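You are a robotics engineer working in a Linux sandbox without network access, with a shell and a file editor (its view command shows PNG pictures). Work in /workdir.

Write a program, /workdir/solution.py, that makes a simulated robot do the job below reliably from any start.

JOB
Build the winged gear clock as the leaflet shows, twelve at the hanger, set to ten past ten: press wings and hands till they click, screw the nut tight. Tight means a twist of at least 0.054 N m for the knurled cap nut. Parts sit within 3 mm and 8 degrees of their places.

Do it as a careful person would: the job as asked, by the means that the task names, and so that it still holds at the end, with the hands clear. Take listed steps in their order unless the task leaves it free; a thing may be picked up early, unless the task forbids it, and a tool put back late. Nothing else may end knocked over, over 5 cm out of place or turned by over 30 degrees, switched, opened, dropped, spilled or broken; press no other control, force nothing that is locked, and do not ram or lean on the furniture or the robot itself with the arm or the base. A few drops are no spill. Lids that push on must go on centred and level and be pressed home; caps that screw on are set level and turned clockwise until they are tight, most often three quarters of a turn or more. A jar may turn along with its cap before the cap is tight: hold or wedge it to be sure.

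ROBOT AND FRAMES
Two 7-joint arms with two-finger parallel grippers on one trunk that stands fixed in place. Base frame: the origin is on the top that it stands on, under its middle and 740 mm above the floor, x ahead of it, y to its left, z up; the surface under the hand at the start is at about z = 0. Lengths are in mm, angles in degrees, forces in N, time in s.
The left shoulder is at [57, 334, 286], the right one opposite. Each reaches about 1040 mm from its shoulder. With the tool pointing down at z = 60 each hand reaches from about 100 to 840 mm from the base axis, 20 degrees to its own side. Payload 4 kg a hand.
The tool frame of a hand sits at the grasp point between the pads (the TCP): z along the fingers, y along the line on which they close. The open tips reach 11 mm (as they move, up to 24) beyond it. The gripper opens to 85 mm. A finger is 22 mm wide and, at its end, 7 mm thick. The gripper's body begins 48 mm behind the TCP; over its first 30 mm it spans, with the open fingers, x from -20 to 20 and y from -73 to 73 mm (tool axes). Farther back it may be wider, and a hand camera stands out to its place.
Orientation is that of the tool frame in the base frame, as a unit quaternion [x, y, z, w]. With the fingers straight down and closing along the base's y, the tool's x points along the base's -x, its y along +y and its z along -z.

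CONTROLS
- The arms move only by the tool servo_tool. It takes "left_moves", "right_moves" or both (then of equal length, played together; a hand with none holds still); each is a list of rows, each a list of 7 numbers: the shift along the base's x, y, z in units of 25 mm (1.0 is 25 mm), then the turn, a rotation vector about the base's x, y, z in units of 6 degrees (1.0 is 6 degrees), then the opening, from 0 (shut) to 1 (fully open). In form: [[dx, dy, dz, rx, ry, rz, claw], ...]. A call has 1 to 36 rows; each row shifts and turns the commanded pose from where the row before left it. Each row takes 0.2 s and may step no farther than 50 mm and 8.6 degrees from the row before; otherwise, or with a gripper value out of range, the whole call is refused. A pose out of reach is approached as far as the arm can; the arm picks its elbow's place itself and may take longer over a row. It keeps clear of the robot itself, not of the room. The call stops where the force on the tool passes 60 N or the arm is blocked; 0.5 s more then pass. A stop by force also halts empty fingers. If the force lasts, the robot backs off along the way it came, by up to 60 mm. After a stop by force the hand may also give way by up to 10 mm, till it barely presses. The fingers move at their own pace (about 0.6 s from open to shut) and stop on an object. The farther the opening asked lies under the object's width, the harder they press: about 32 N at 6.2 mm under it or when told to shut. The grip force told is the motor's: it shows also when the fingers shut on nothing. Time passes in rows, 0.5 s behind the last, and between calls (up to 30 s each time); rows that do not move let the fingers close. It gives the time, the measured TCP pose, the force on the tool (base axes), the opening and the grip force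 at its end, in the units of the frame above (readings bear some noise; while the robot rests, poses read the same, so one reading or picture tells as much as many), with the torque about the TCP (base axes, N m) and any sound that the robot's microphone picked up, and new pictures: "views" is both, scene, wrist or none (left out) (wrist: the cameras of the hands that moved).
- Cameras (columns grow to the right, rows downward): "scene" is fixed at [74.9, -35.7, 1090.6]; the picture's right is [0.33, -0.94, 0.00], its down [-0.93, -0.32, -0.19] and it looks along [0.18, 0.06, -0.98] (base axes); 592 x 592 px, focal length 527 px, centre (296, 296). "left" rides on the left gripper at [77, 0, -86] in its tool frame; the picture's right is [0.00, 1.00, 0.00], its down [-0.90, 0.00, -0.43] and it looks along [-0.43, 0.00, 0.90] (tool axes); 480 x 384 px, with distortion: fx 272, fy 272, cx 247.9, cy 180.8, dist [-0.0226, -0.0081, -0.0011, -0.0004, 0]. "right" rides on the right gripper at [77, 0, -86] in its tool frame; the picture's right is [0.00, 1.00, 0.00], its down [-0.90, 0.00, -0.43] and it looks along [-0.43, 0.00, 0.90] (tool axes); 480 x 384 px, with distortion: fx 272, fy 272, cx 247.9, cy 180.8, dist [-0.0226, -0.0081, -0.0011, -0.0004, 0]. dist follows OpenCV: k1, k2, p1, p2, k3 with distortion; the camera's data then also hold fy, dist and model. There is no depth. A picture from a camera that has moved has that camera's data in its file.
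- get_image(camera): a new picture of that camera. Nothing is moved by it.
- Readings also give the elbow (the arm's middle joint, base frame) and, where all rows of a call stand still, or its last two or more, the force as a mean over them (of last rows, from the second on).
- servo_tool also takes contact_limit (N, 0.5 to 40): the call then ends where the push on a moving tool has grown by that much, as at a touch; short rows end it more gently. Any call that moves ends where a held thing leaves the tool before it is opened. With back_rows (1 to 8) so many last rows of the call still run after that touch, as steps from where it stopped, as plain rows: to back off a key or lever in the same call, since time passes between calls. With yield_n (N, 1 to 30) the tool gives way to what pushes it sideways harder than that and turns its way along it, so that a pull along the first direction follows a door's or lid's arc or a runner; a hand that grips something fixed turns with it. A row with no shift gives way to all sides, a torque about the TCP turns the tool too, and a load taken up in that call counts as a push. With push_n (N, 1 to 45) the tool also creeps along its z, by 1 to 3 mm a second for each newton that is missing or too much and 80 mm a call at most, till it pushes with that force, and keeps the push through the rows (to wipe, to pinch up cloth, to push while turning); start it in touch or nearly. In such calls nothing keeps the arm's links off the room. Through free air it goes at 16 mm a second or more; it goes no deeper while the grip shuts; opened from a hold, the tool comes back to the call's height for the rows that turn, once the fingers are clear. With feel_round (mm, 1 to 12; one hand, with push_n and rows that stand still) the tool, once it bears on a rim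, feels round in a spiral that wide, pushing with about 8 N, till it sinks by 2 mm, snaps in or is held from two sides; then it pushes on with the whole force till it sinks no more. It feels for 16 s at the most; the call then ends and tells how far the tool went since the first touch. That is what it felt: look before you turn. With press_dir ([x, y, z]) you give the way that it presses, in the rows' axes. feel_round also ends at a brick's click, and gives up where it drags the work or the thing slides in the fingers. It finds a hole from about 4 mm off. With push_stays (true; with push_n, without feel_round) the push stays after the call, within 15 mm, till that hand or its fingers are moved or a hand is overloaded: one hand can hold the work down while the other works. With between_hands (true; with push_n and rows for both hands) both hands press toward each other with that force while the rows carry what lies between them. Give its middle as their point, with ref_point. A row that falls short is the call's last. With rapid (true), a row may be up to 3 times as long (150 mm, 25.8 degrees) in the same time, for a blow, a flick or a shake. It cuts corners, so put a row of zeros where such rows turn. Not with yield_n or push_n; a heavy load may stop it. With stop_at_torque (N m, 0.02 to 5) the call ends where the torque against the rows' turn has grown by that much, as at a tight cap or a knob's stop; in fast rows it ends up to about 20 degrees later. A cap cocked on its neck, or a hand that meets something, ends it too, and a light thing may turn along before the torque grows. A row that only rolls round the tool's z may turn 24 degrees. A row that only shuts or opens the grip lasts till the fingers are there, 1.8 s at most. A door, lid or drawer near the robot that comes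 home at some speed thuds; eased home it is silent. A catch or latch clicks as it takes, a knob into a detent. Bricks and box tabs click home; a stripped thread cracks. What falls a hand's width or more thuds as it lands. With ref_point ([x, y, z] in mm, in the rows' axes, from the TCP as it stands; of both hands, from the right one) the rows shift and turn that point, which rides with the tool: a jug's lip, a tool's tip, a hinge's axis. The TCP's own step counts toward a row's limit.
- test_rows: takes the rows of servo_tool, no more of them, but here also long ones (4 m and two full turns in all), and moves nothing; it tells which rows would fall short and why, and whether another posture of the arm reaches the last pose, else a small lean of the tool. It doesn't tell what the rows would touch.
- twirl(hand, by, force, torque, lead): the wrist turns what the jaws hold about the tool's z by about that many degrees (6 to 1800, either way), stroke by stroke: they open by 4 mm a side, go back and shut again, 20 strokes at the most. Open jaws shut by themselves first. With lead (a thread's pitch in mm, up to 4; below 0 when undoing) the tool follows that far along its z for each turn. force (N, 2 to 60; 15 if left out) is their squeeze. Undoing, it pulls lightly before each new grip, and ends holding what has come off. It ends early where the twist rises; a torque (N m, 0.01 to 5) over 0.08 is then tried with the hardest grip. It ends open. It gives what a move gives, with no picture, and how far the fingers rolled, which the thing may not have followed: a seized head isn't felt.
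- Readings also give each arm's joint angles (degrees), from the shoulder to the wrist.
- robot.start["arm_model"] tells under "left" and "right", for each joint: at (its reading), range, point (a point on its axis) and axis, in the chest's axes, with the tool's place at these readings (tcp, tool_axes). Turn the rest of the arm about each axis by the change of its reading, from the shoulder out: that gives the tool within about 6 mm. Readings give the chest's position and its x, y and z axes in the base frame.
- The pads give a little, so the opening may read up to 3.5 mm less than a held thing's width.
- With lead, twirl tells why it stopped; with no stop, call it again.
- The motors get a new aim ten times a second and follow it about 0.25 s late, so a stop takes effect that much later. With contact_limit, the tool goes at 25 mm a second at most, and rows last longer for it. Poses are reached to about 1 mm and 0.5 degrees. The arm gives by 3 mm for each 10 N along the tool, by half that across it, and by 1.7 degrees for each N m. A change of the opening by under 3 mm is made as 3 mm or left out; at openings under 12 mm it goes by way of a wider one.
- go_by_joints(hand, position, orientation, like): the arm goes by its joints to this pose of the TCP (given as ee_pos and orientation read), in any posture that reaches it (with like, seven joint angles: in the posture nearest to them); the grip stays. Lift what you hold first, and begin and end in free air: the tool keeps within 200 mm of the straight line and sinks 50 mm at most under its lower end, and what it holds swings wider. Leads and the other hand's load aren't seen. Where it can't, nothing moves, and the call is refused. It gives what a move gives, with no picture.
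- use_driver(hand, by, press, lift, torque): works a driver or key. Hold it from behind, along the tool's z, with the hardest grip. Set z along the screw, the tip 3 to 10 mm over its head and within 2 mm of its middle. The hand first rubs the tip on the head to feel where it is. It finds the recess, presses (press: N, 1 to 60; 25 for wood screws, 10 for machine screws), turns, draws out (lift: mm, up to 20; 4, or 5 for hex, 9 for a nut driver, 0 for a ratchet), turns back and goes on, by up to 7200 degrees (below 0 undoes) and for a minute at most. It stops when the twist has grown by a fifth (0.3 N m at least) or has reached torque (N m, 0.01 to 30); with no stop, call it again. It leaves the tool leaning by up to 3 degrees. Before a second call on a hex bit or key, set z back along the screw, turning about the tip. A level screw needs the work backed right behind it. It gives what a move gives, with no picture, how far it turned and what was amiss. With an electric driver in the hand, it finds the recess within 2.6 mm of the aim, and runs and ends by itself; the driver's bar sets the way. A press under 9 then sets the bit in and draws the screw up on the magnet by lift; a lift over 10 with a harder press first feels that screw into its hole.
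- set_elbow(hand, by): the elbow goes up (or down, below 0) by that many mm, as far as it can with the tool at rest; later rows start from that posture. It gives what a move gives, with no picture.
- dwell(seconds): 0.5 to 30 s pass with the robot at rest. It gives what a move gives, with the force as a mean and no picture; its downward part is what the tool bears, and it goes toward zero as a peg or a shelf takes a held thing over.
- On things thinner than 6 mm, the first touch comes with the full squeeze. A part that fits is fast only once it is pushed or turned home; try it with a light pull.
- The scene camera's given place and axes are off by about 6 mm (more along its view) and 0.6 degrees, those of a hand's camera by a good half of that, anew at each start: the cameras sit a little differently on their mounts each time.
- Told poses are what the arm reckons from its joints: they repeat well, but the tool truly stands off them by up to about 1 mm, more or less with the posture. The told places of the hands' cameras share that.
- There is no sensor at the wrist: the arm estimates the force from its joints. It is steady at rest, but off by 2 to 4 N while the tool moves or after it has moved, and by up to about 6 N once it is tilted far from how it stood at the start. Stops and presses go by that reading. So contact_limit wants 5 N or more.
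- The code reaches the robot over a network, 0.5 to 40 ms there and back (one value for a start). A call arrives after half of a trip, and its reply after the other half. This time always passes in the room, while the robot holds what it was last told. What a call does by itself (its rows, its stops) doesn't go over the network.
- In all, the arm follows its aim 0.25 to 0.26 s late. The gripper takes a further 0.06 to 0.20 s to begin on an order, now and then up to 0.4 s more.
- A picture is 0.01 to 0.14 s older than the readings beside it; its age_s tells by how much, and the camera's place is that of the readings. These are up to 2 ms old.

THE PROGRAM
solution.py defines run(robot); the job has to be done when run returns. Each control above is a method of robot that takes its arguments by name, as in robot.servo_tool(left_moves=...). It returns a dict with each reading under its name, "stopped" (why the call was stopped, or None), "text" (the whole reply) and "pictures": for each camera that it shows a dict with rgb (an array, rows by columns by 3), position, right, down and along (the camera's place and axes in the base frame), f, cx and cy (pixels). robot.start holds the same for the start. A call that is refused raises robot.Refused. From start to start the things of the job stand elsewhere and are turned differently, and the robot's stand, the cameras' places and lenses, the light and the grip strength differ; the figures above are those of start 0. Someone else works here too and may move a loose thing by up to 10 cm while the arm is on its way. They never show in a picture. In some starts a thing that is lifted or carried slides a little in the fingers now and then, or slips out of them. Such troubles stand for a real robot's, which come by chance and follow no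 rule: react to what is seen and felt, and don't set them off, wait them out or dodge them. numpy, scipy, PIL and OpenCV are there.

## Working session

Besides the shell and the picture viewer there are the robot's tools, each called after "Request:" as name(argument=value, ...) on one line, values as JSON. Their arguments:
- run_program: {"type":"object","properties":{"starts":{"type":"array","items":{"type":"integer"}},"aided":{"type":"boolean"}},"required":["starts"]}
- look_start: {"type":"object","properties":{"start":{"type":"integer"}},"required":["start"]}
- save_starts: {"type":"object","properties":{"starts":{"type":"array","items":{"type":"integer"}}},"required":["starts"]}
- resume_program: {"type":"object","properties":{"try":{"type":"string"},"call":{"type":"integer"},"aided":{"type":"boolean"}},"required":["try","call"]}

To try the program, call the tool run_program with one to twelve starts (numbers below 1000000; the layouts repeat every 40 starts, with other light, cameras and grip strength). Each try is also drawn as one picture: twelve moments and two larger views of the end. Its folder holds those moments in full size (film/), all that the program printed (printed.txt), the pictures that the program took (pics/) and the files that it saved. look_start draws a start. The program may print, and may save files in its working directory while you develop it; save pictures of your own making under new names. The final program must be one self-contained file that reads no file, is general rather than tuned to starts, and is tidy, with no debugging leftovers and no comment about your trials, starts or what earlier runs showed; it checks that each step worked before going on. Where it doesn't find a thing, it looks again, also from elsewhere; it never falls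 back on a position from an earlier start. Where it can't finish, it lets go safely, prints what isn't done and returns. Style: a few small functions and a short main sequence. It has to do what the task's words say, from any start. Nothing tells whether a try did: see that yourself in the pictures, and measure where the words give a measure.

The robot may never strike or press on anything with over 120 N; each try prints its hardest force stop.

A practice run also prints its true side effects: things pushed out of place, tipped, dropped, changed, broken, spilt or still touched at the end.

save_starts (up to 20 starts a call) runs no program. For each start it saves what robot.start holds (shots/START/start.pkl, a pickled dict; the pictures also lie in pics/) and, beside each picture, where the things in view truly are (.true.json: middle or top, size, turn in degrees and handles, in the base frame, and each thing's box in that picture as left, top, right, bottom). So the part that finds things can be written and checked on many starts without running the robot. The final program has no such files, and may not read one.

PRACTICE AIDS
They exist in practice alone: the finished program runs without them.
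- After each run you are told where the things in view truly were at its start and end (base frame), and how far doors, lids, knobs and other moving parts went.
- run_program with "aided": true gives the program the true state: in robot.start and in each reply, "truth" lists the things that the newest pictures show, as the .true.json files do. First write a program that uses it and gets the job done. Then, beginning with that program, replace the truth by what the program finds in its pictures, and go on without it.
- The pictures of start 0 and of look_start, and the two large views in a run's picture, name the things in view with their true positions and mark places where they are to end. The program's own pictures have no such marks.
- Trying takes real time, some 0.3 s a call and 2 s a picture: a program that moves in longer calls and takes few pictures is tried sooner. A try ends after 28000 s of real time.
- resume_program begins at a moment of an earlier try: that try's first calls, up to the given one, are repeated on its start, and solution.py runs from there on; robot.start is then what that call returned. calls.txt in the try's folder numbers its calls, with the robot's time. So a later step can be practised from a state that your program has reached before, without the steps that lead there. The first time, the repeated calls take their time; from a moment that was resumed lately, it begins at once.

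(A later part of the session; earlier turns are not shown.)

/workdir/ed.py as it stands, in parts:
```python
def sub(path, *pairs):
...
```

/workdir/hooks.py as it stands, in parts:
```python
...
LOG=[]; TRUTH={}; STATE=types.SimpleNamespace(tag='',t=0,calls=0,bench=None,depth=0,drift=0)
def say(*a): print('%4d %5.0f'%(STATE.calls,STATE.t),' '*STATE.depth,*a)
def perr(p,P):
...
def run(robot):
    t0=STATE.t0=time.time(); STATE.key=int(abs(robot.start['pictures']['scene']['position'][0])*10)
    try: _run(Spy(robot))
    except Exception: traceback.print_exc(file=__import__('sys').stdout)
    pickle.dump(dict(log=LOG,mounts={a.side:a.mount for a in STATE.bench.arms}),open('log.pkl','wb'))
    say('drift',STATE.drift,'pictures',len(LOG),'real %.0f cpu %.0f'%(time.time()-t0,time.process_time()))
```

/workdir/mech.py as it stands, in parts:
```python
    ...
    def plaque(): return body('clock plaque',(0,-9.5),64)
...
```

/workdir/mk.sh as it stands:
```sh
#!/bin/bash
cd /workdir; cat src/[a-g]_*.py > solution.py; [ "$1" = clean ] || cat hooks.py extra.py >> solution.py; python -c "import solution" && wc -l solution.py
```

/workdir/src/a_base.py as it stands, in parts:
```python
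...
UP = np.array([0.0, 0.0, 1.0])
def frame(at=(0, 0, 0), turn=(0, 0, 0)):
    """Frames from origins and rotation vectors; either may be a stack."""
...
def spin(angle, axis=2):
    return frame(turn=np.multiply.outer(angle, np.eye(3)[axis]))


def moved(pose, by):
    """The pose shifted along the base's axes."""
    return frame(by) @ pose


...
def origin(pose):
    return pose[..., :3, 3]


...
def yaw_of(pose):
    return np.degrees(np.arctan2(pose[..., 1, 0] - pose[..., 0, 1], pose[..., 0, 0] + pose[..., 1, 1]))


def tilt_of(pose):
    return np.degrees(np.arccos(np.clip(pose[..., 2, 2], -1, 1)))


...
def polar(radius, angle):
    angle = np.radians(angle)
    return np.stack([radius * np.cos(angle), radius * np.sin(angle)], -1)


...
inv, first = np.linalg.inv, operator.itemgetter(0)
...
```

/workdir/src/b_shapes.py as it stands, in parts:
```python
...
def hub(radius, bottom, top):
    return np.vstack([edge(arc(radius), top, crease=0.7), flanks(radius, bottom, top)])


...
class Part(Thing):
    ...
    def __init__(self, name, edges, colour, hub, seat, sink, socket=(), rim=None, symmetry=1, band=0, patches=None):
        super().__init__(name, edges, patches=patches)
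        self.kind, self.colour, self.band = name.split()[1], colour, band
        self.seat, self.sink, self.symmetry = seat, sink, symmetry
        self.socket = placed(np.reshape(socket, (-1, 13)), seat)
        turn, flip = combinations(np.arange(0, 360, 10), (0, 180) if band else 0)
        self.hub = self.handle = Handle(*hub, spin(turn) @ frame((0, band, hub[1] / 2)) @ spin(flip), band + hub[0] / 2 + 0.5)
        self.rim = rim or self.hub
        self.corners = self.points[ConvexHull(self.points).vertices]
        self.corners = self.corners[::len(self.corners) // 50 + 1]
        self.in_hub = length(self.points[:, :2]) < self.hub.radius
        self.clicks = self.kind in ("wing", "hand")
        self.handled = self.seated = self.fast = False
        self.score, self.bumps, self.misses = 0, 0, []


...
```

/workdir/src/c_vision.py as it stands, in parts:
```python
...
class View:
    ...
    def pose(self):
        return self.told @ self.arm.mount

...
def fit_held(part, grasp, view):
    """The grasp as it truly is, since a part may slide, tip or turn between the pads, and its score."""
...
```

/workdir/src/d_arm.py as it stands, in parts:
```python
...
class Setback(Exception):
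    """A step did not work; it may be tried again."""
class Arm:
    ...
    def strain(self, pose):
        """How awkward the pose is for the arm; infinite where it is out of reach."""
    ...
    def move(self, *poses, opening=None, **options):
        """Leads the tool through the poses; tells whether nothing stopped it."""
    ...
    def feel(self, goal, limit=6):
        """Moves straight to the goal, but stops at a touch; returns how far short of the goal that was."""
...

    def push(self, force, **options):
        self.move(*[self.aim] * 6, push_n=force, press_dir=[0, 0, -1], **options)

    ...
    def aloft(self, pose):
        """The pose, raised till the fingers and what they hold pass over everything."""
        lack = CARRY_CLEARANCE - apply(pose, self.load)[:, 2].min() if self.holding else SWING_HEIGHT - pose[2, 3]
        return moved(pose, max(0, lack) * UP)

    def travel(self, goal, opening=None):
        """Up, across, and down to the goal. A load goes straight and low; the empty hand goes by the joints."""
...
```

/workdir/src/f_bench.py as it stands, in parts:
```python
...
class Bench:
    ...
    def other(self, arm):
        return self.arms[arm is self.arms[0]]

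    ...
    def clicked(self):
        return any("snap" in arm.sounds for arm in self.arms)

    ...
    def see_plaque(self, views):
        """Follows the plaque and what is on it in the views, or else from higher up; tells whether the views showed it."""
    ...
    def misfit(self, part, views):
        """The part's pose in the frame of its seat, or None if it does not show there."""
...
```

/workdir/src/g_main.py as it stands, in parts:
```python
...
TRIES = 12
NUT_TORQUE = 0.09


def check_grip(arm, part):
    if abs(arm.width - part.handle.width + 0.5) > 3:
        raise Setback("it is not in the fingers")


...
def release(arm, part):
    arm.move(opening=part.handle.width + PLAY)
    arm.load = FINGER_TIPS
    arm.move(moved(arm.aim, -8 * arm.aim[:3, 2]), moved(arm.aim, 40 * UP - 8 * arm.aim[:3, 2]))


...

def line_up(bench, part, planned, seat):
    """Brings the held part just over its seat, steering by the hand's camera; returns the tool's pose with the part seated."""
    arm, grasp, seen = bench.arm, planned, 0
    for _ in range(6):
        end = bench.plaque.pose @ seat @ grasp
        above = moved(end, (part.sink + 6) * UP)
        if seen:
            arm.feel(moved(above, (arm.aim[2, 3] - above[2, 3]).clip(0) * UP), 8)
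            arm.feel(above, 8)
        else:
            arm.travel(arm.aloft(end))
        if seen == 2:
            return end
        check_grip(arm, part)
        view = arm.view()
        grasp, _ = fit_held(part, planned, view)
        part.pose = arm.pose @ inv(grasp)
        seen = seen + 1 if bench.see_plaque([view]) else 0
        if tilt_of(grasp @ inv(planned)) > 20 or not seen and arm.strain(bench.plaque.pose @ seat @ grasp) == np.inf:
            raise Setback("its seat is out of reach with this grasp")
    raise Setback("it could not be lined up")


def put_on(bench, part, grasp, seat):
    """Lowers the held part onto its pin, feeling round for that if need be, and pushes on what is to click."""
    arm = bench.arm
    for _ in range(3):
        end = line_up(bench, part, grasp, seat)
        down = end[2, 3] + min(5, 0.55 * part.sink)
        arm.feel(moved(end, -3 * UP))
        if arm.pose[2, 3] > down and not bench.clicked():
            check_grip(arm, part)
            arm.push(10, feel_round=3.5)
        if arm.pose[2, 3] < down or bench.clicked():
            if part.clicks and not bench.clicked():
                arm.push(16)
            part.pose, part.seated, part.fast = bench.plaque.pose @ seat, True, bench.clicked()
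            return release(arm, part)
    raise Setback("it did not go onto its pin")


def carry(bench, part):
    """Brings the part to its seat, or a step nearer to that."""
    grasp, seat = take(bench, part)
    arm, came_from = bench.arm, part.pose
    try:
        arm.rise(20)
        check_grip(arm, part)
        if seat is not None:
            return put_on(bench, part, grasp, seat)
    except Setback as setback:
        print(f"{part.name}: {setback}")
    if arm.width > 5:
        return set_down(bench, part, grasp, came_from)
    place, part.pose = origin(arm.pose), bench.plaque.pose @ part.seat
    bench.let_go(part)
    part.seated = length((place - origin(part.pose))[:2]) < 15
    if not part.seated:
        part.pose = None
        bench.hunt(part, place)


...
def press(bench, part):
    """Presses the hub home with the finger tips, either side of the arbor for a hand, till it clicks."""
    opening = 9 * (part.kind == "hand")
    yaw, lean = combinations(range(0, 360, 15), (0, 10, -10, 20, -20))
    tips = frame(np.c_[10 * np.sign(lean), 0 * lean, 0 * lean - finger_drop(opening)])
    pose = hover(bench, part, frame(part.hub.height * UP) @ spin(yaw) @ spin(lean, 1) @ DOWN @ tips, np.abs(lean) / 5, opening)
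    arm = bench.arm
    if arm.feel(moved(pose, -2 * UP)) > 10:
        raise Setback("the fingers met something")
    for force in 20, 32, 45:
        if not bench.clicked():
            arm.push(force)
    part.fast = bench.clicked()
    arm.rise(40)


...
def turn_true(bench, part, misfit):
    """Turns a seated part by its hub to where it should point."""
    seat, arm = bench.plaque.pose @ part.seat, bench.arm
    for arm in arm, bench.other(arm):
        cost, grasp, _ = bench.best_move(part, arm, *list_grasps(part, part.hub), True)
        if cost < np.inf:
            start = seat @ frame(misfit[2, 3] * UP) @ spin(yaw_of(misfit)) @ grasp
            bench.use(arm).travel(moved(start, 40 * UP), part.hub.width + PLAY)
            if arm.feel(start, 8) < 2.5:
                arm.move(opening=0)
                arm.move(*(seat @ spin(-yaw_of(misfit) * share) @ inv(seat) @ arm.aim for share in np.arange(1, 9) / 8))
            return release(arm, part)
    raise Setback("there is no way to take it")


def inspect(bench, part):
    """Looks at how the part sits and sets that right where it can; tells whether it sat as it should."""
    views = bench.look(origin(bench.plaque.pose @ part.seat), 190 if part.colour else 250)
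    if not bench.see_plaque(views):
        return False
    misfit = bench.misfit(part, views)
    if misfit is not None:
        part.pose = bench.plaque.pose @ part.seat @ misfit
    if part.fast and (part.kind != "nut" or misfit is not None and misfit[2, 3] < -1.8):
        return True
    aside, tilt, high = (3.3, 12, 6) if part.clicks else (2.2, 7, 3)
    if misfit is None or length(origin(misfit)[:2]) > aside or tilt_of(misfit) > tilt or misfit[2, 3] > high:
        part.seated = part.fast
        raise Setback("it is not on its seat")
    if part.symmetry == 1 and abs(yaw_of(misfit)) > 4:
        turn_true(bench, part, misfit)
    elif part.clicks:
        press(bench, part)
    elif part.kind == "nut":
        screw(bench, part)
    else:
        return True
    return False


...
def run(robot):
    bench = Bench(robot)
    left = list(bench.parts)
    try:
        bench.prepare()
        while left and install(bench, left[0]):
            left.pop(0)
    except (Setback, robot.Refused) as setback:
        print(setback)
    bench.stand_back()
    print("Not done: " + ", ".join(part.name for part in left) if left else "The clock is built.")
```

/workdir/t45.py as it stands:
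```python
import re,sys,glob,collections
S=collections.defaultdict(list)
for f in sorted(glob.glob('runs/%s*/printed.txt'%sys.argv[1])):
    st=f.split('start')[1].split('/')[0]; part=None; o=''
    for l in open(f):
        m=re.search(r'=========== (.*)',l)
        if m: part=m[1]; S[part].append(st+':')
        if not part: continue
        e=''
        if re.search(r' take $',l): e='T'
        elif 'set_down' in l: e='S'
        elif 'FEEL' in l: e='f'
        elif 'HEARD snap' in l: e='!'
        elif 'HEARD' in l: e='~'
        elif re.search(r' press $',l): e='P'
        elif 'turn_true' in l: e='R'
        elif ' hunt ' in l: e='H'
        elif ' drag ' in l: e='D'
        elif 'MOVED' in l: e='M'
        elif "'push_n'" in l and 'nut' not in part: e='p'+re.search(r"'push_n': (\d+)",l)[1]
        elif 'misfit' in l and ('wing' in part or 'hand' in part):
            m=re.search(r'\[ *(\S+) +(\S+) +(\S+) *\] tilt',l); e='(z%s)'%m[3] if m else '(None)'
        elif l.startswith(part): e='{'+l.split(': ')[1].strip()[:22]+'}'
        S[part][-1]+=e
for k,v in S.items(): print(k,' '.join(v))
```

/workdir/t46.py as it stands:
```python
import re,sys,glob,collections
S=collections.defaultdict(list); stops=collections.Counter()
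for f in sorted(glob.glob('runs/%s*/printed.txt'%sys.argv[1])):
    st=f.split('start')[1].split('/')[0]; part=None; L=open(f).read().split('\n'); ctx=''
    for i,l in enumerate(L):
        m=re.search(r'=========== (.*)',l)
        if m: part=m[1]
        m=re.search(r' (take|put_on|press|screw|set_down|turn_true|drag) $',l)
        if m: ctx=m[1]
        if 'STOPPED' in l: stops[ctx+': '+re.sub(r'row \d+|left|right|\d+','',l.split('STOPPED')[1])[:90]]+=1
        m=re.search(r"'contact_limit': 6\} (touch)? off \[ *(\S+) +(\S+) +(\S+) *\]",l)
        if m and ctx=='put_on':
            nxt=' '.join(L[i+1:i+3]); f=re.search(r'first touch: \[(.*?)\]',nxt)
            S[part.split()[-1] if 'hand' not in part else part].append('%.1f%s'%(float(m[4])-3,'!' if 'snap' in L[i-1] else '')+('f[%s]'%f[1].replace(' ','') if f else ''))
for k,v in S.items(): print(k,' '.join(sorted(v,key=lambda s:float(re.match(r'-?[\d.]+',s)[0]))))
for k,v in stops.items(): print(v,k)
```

```bash
cd /workdir; sed -n '/=========== left wing/,/=========== right wing/p' runs/016_start10/printed.txt | grep -v "confirm\|recognise\|plan #\|travel" | tail -32 | cut -c1-170; echo; sed -n '/=========== right wing/,/=========== black/p' runs/016_start19/printed.txt | grep -v "confirm\|recognise\|plan #\|travel" | tail -30 | cut -c1-170; python t45.py 016 | grep "wing\|hand"
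```

```text
 372   765    move #77 {'contact_limit': 8}  off [-0.1 -0.1  0.3] F [0.4 0.3 0.2]
 373   766    move #77 shut 16.0
 374   767   put_on 
 377   772     fit_held #78 0.29 hub [-0.1 -0.2 23. ] turned [0.  0.6 0.8] w 16.0 | on seat [-0.6  0.6 62.2] -0.7 err [0.6 1.3 0.9] t1/1 y0
 377   772     see_plaque #78 0.47 [ 302.6 -183.7    0.2] 18.7  err [-0.3  1.9] -0
 378   773     move #78 {'contact_limit': 8}  off [-0.2  0.7 -0.1] F [-0.5 -0.2  0.1]
 379   776     move #78 {'contact_limit': 8}  off [-0.9  0.7  0.3] F [0.7 0.9 1.2]
 380   776     fit_held #79 0.29 hub [ 0.  -0.4 23.1] turned [0.1 0.5 0.6] w 16.0 | on seat [-0.4  1.1 13.2] 0.1 err [0.9 0.7 0.4] t0/1 y-0
 380   776     see_plaque #79 0.45 [ 302.5 -183.6    0.6] 18.5  err [-0.4  1.9] -0
 381   777     move #79 {'contact_limit': 8}  off [-0.6  0.3  0.3] F [0.8 0.9 1.4]
 382   778     move #79 {'contact_limit': 8}  off [-0.6  0.3  0.2] F [0.8 0.9 1.3]
 383   779    move #79 {'contact_limit': 6} touch off [ 0.3 -0.   7. ] F [-0.8  0.   0.9]
 384   796    move #79 FEEL ['the left tool went since the first touch: [-1.0, 6.0, -0.4]'] w 16.0
 385   798    move #79 {'push_n': 16, 'press_dir': [0, 0, -1]}  off [-0.4 -0.2 -0.9] F [-0.7 -0.4 15.4]
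 402   827    see_plaque #83 0.38 [ 303.1 -186.2   -0. ] 13.6 MOVED err [0.  1.5] -0
 409   840    see_plaque #85 0.38 [ 302.6 -186.2    0.1] 13.6  err [-0.5  1.5] -0
 409   840    misfit #85 left wing 0.34 [1.1 0.2 1.1] tilt 5.9 yaw 5.9 err [ 0.3  1.5 -0.4] t6/6 y1
 409   840    turn_true 
 413   847     move #85 {'contact_limit': 8}  off [-0.1  0.6 -0.7] F [1.4 0.5 0.2]
 414   848     move #85 shut 16.3
 425   867    see_plaque #87 0.37 [ 302.8 -186.1    0.2] 13.3  err [-0.3  1.6] 0
 425   867    misfit #87 left wing 0.30 [-0.2  1.2  0.5] tilt 4.1 yaw -1.0 err [-0.8  2.6 -0.4] t4/5 y-1
 425   867    press 
 428   871     move #87 shut 0.0
 429   871     see_plaque #88 0.40 [ 302.6 -186.3    0.2] 13.3  err [-0.5  1.5] 0
 431   876     move #88 {'contact_limit': 6} touch off [ 0.2 -1.   2.9] F [-0.4 -0.1  2.5]
 432   877     move #88 {'push_n': 20, 'press_dir': [0, 0, -1]}  off [-0.1 -1.2 -1.3] F [-1.5  4.  19.9]
 433   879     HEARD snap
 433   879     move #88 {'push_n': 32, 'press_dir': [0, 0, -1]}  off [-0.1  0.3 -1. ] F [-3.5  9.3 31.5]
 442   889    see_plaque #90 0.38 [ 302.8 -186.1    0.1] 13.4  err [-0.3  1.7] 0
 442   889    misfit #90 left wing 0.33 [1.1 0.6 0.1] tilt 1.5 yaw 0.1 err [ 0.5  1.5 -0.3] t1/0 y1
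 442   889  install =========== right wing

 382   737   put_on 
 385   741     fit_held #77 0.28 hub [-0.7 -0.4 22.6] turned [ 0.2  0.6 -1.7] w 15.8 | on seat [-0.2 -0.3 62.7] 1.6 err [ 0.5 -0.2  0.3] t1/0 y-1
 385   741     see_plaque #77 0.34 [277.2  96.4   0. ] -122.0  err [ 1.9 -0.3] -0
 386   742     move #77 {'contact_limit': 8}  off [-0.3 -0.6  0.2] F [-1.3  0.   1. ]
 387   745     move #77 {'contact_limit': 8}  off [-0.5 -0.1 -0.2] F [-1.2 -0.3  2.4]
 388   745     fit_held #78 0.24 hub [-0.9 -0.2 23.2] turned [-0.  -0.2 -1.1] w 15.8 | on seat [ 0.1 -0.7 12.2] -0.5 err [ 0.6  0.1 -1.1] t1/1 y-1
 388   745     see_plaque #78 0.41 [276.3  96.6   0. ] -123.4  err [ 0.8 -0.4] -1
 389   746     move #78 {'contact_limit': 8}  off [ 0.1 -0.8  0.3] F [-1.4 -0.6  0.3]
 390   746     move #78 {'contact_limit': 8}  off [ 0.1 -0.5  0. ] F [-1.4 -0.8  0.2]
 391   748    move #78 {'contact_limit': 6} touch off [ 0.3 -0.8  8. ] F [ 0.5 -0.5  0.7]
 392   765    move #78 FEEL ['the left tool went since the first touch: [-4.4, 5.7, -1.0]'] w 15.8
 393   767    move #78 {'push_n': 16, 'press_dir': [0, 0, -1]}  off [-0.1 -1.1 -1. ] F [-7.7  3.2 16.2]
 410   793    see_plaque #82 0.36 [280.   96.2   0. ] -128.6 MOVED err [ 1.  -0.4] -1
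 417   809    see_plaque #84 0.31 [279.8  96.   -0.1] -128.6  err [ 0.9 -0.6] -1
 417   809    misfit #84 right wing 0.36 [-0.6  0.2  2. ] tilt 1.6 yaw 6.4 err [ 0.9 -0.3  0.3] t2/0 y-1
 417   809    turn_true 
 421   816     move #84 {'contact_limit': 8}  off [-0.6  0.6 -0.9] F [ 1.3 -1.5 -0.3]
 422   817     move #84 shut 15.8
 433   832    see_plaque #86 0.33 [280.   95.8  -0.1] -128.6  err [ 1.1 -0.8] -1
 433   832    misfit #86 right wing 0.37 [-0.6 -0.1  1.1] tilt 1.3 yaw 0.6 err [ 1.  -0.2 -0.1] t1/0 y-1
 433   832    press 
 436   836     move #86 shut 0.0
 437   836     see_plaque #87 0.34 [280.   95.6   0.1] -128.6  err [ 1. -1.] -1
 439   841     move #87 {'contact_limit': 6} touch off [ 0.6 -0.1  3.1] F [-1.1 -0.9  2. ]
 440   842     move #87 {'push_n': 20, 'press_dir': [0, 0, -1]}  off [ 0.1 -1.1 -1.4] F [-2.2  0.4 18.6]
 441   844     HEARD snap
 441   844     move #87 {'push_n': 32, 'press_dir': [0, 0, -1]}  off [ 0.2  0.4 -0.9] F [-3.6  3.8 31.2]
 450   854    see_plaque #89 0.33 [280.2  95.9  -0. ] -128.7  err [ 1.2 -0.7] -1
 450   854    misfit #89 right wing 0.35 [-0.6 -0.1 -0.3] tilt 0.6 yaw 0.4 err [ 0.9 -0.  -0.6] t1/0 y-1
 450   854  install =========== black gear
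left wing 1:Tp16(z0.8)Pp20!p32(z-0.5) 10:Tfp16M(z1.1)R(z0.5)Pp20!p32(z0.1) 12:T!f(z-0.5) 19:Tp16(z2.1)Pp20!p32(z0.6) 20:Tp16(z3.4)P!p20(z1.9) 24:Tf!p16(z-0.3) 25:T!p16(z-1.6) 27:T{the arm stopped on its}HTfp16(z1.6)P!p20(z0.1) 3:Tp16(z2.9)P!p20(z1.4) 30:T{the arm stopped on its}HTp16(z0.7)Pp20!p32(z-2.) 37:Tp16(z1.2)P!p20(z-0.9) 4:Tf!p16(z1.4)
right wing 1:Tf!p16(z0.) 10:Tp16(z1.3)Pp20!p32(z0.2) 12:Tp16(z1.7)Pp20!p32(z-0.6) 19:Tfp16M(z2.)R(z1.1)Pp20!p32(z-0.3) 20:T!p16(z-0.5) 24:Tfp16(z0.5)Pp20!p32(z0.1) 25:TSTS~{the arm stopped on its}TH{it lay elsewhere}TSTH{it lay elsewhere}Tfp16(z3.4)P!p20(z1.9) 27:T{the arm stopped on its}HTfp16(z2.3)Pp20!p32(z-0.3) 3:Tfp16(z2.5)Pp20!p32(z1.5) 30:Tfp16M(z1.7)R(z0.8)Pp20!p32(z0.2) 37:Tp16(z1.)P!p20(z0.9) 4:Tfp16(z2.7)R(z2.7)Pp20!p32(z1.9)
hour hand 1:Tfp16(z1.9)P!p20(z1.2) 10:T!(z0.7) 12:T!(z0.5) 19:T!f(z0.4) 20:T!p16(z1.1) 24:T!(z-0.5) 25:T!(z1.2) 27:T!p16(z1.4) 3:T!(z0.4) 30:T!(z0.2) 37:HTST!p16(z-0.2) 4:T!f(z1.5)
minute hand 1:HTST!(z1.) 10:Tf!(z0.4) 12:TH{it lay elsewhere}T!(z2.4) 19:T!f(z1.4) 20:T!(z2.6) 24:T{the arm stopped on its}HTSTf!(z1.3) 25:T!(z-0.4) 27:T!(z-0.) 3:TD{there was no way to ta}TST!f(z0.5) 30:T!(z1.7) 37:Tf!(z1.4) 4:T!(z0.8)
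```

```bash
cd /workdir; cat ed.py; cat > e1.py <<'EOF'
from ed import sub
sub('src/g_main.py',
('''NUT_TORQUE = 0.09
''','''NUT_TORQUE = 0.09
OVER_CATCH = 2.8
PROBES = np.vstack([(0, 0), polar(1.3, np.arange(0, 360, 60)), (0, 0), polar(2.5, np.arange(0, 360, 45))])
'''),
(('def line_up(','def carry('),'''def line_up(bench, part, planned, seat):
    """Brings the held part just over its seat, steering by the hand's camera; returns the tool's aim that seats the part."""
    arm, grasp, seen, lags = bench.arm, planned, 0, []
    for _ in range(6):
        end = bench.plaque.pose @ seat @ grasp
        above = moved(end, (part.sink + 6) * UP)
        if seen:
            for goal in moved(above, (arm.aim[2, 3] - above[2, 3]).clip(0) * UP), above:
                if arm.feel(goal, 8) == 0:
                    lags.append(origin(arm.aim - arm.pose) * (1, 1, 0))
        else:
            arm.travel(arm.aloft(end))
        if seen == 2:
            return moved(end, sum(lags, np.zeros(3)) / (len(lags) + 0.5))
        check_grip(arm, part)
        view = arm.view()
        grasp, _ = fit_held(part, planned, view)
        part.pose = arm.pose @ inv(grasp)
        seen = seen + 1 if bench.see_plaque([view]) else 0
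        if tilt_of(grasp @ inv(planned)) > 20 or not seen and arm.strain(bench.plaque.pose @ seat @ grasp) == np.inf:
            raise Setback("its seat is out of reach with this grasp")
    raise Setback("it could not be lined up")


def put_on(bench, part, grasp, seat):
    """Lowers the held part onto its pin, probing round for that if need be. What is to click is let go over its catch:
    it may turn between the pads on its way down, and can't be set right once it is fast."""
    arm, low = bench.arm, OVER_CATCH if part.clicks else -2
    for _ in range(2):
        end = line_up(bench, part, grasp, seat)
        for shift in PROBES:
            heights = np.r_[np.arange(arm.pose[2, 3] - end[2, 3] + 2, low, -1.8), low]
            arm.move(*frame(np.c_[np.tile(shift, (len(heights), 1)), heights]) @ end, contact_limit=11)
            check_grip(arm, part)
            if arm.pose[2, 3] - end[2, 3] < min(5, part.sink - 1.7) or bench.clicked():
                part.pose, part.seated, part.fast = bench.plaque.pose @ seat, True, bench.clicked()
                return release(arm, part)
    raise Setback("it did not go onto its pin")


'''),
('''opening = 9 * (part.kind == "hand")''','''opening = 0.6 * part.hub.width * (part.kind == "hand")'''),
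('''                arm.move(*(seat @ spin(-yaw_of(misfit) * share) @ inv(seat) @ arm.aim for share in np.arange(1, 9) / 8))
''','''                steps = np.outer(np.arange(1, 9) / 8, UP)
                arm.move(*seat @ frame(steps, -yaw_of(misfit) * steps) @ inv(seat) @ arm.aim)
'''),
('''    seat, arm = bench.plaque.pose @ part.seat, bench.arm
    for arm in arm, bench.other(arm):''','''    seat, arm = bench.plaque.pose @ part.seat, bench.arm
    part.turns += 1
    for arm in arm, bench.other(arm):'''),
('''    if part.fast and (part.kind != "nut" or misfit is not None and misfit[2, 3] < -1.8):
        return True
''','''        part.askew = part.symmetry == 1 and abs(yaw_of(misfit)) > 8
    if part.fast and (part.kind != "nut" or misfit is not None and misfit[2, 3] < -1.8):
        return True
'''),
('''abs(yaw_of(misfit)) > 4:''','''abs(yaw_of(misfit)) > min(2.5 + 0.6 * part.turns, 6):'''),
('''    print("Not done: " + ", ".join(part.name for part in left) if left else "The clock is built.")''',
'''    undone = [part.name for part in bench.parts if part in left or part.askew]
    print("Not done: " + ", ".join(undone) if undone else "The clock is built.")'''),
)
sub('src/b_shapes.py',
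('''self.handled = self.seated = self.fast = False
        self.score, self.bumps, self.misses = 0, 0, []''','''self.handled = self.seated = self.fast = self.askew = False
        self.score, self.bumps, self.turns, self.misses = 0, 0, 0, []'''))
sub('src/d_arm.py',
('''    def push(self, force, **options):
        self.move(*[self.aim] * 6, push_n=force, press_dir=[0, 0, -1], **options)''','''    def push(self, force):
        self.move(*[self.aim] * 6, push_n=force, press_dir=[0, 0, -1])'''))
sub('hooks.py',
('''def say(*a): print('%4d %5.0f'%(STATE.calls,STATE.t),' '*STATE.depth,*a)''','''import builtins
def note(*a):
    with open('log.txt','a') as f: builtins.print(*a,file=f)
def say(*a): note('%4d %5.0f'%(STATE.calls,STATE.t),' '*STATE.depth,*a)
def print(*a): note(*a); builtins.print(*a)'''),
('''    say('drift',''','''    print('drift','''))
EOF
python e1.py; : > extra.py; ./mk.sh; sed -i 's/printed.txt/log.txt/' cond.sh t45.py t46.py; sed -n '/^def inspect/,/^def install/p' src/g_main.py
```

```text
def sub(path, *pairs):
    s=open(path).read()
    for a,b in pairs:
        if isinstance(a,tuple):
            i=s.index(a[0]); j=s.index(a[1],i+1) if a[1] else len(s); s=s[:i]+b+s[j:]
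        else:
            assert s.count(a)==1,(path,a,s.count(a)); s=s.replace(a,b)
    open(path,'w').write(s)
1526 solution.py
def inspect(bench, part):
    """Looks at how the part sits and sets that right where it can; tells whether it sat as it should."""
    views = bench.look(origin(bench.plaque.pose @ part.seat), 190 if part.colour else 250)
    if not bench.see_plaque(views):
        return False
    misfit = bench.misfit(part, views)
    if misfit is not None:
        part.pose = bench.plaque.pose @ part.seat @ misfit
        part.askew = part.symmetry == 1 and abs(yaw_of(misfit)) > 8
    if part.fast and (part.kind != "nut" or misfit is not None and misfit[2, 3] < -1.8):
        return True
    aside, tilt, high = (3.3, 12, 6) if part.clicks else (2.2, 7, 3)
    if misfit is None or length(origin(misfit)[:2]) > aside or tilt_of(misfit) > tilt or misfit[2, 3] > high:
        part.seated = part.fast
        raise Setback("it is not on its seat")
    if part.symmetry == 1 and abs(yaw_of(misfit)) > min(2.5 + 0.6 * part.turns, 6):
        turn_true(bench, part, misfit)
    elif part.clicks:
        press(bench, part)
    elif part.kind == "nut":
        screw(bench, part)
    else:
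        return True
    return False


def install(bench, part):
```

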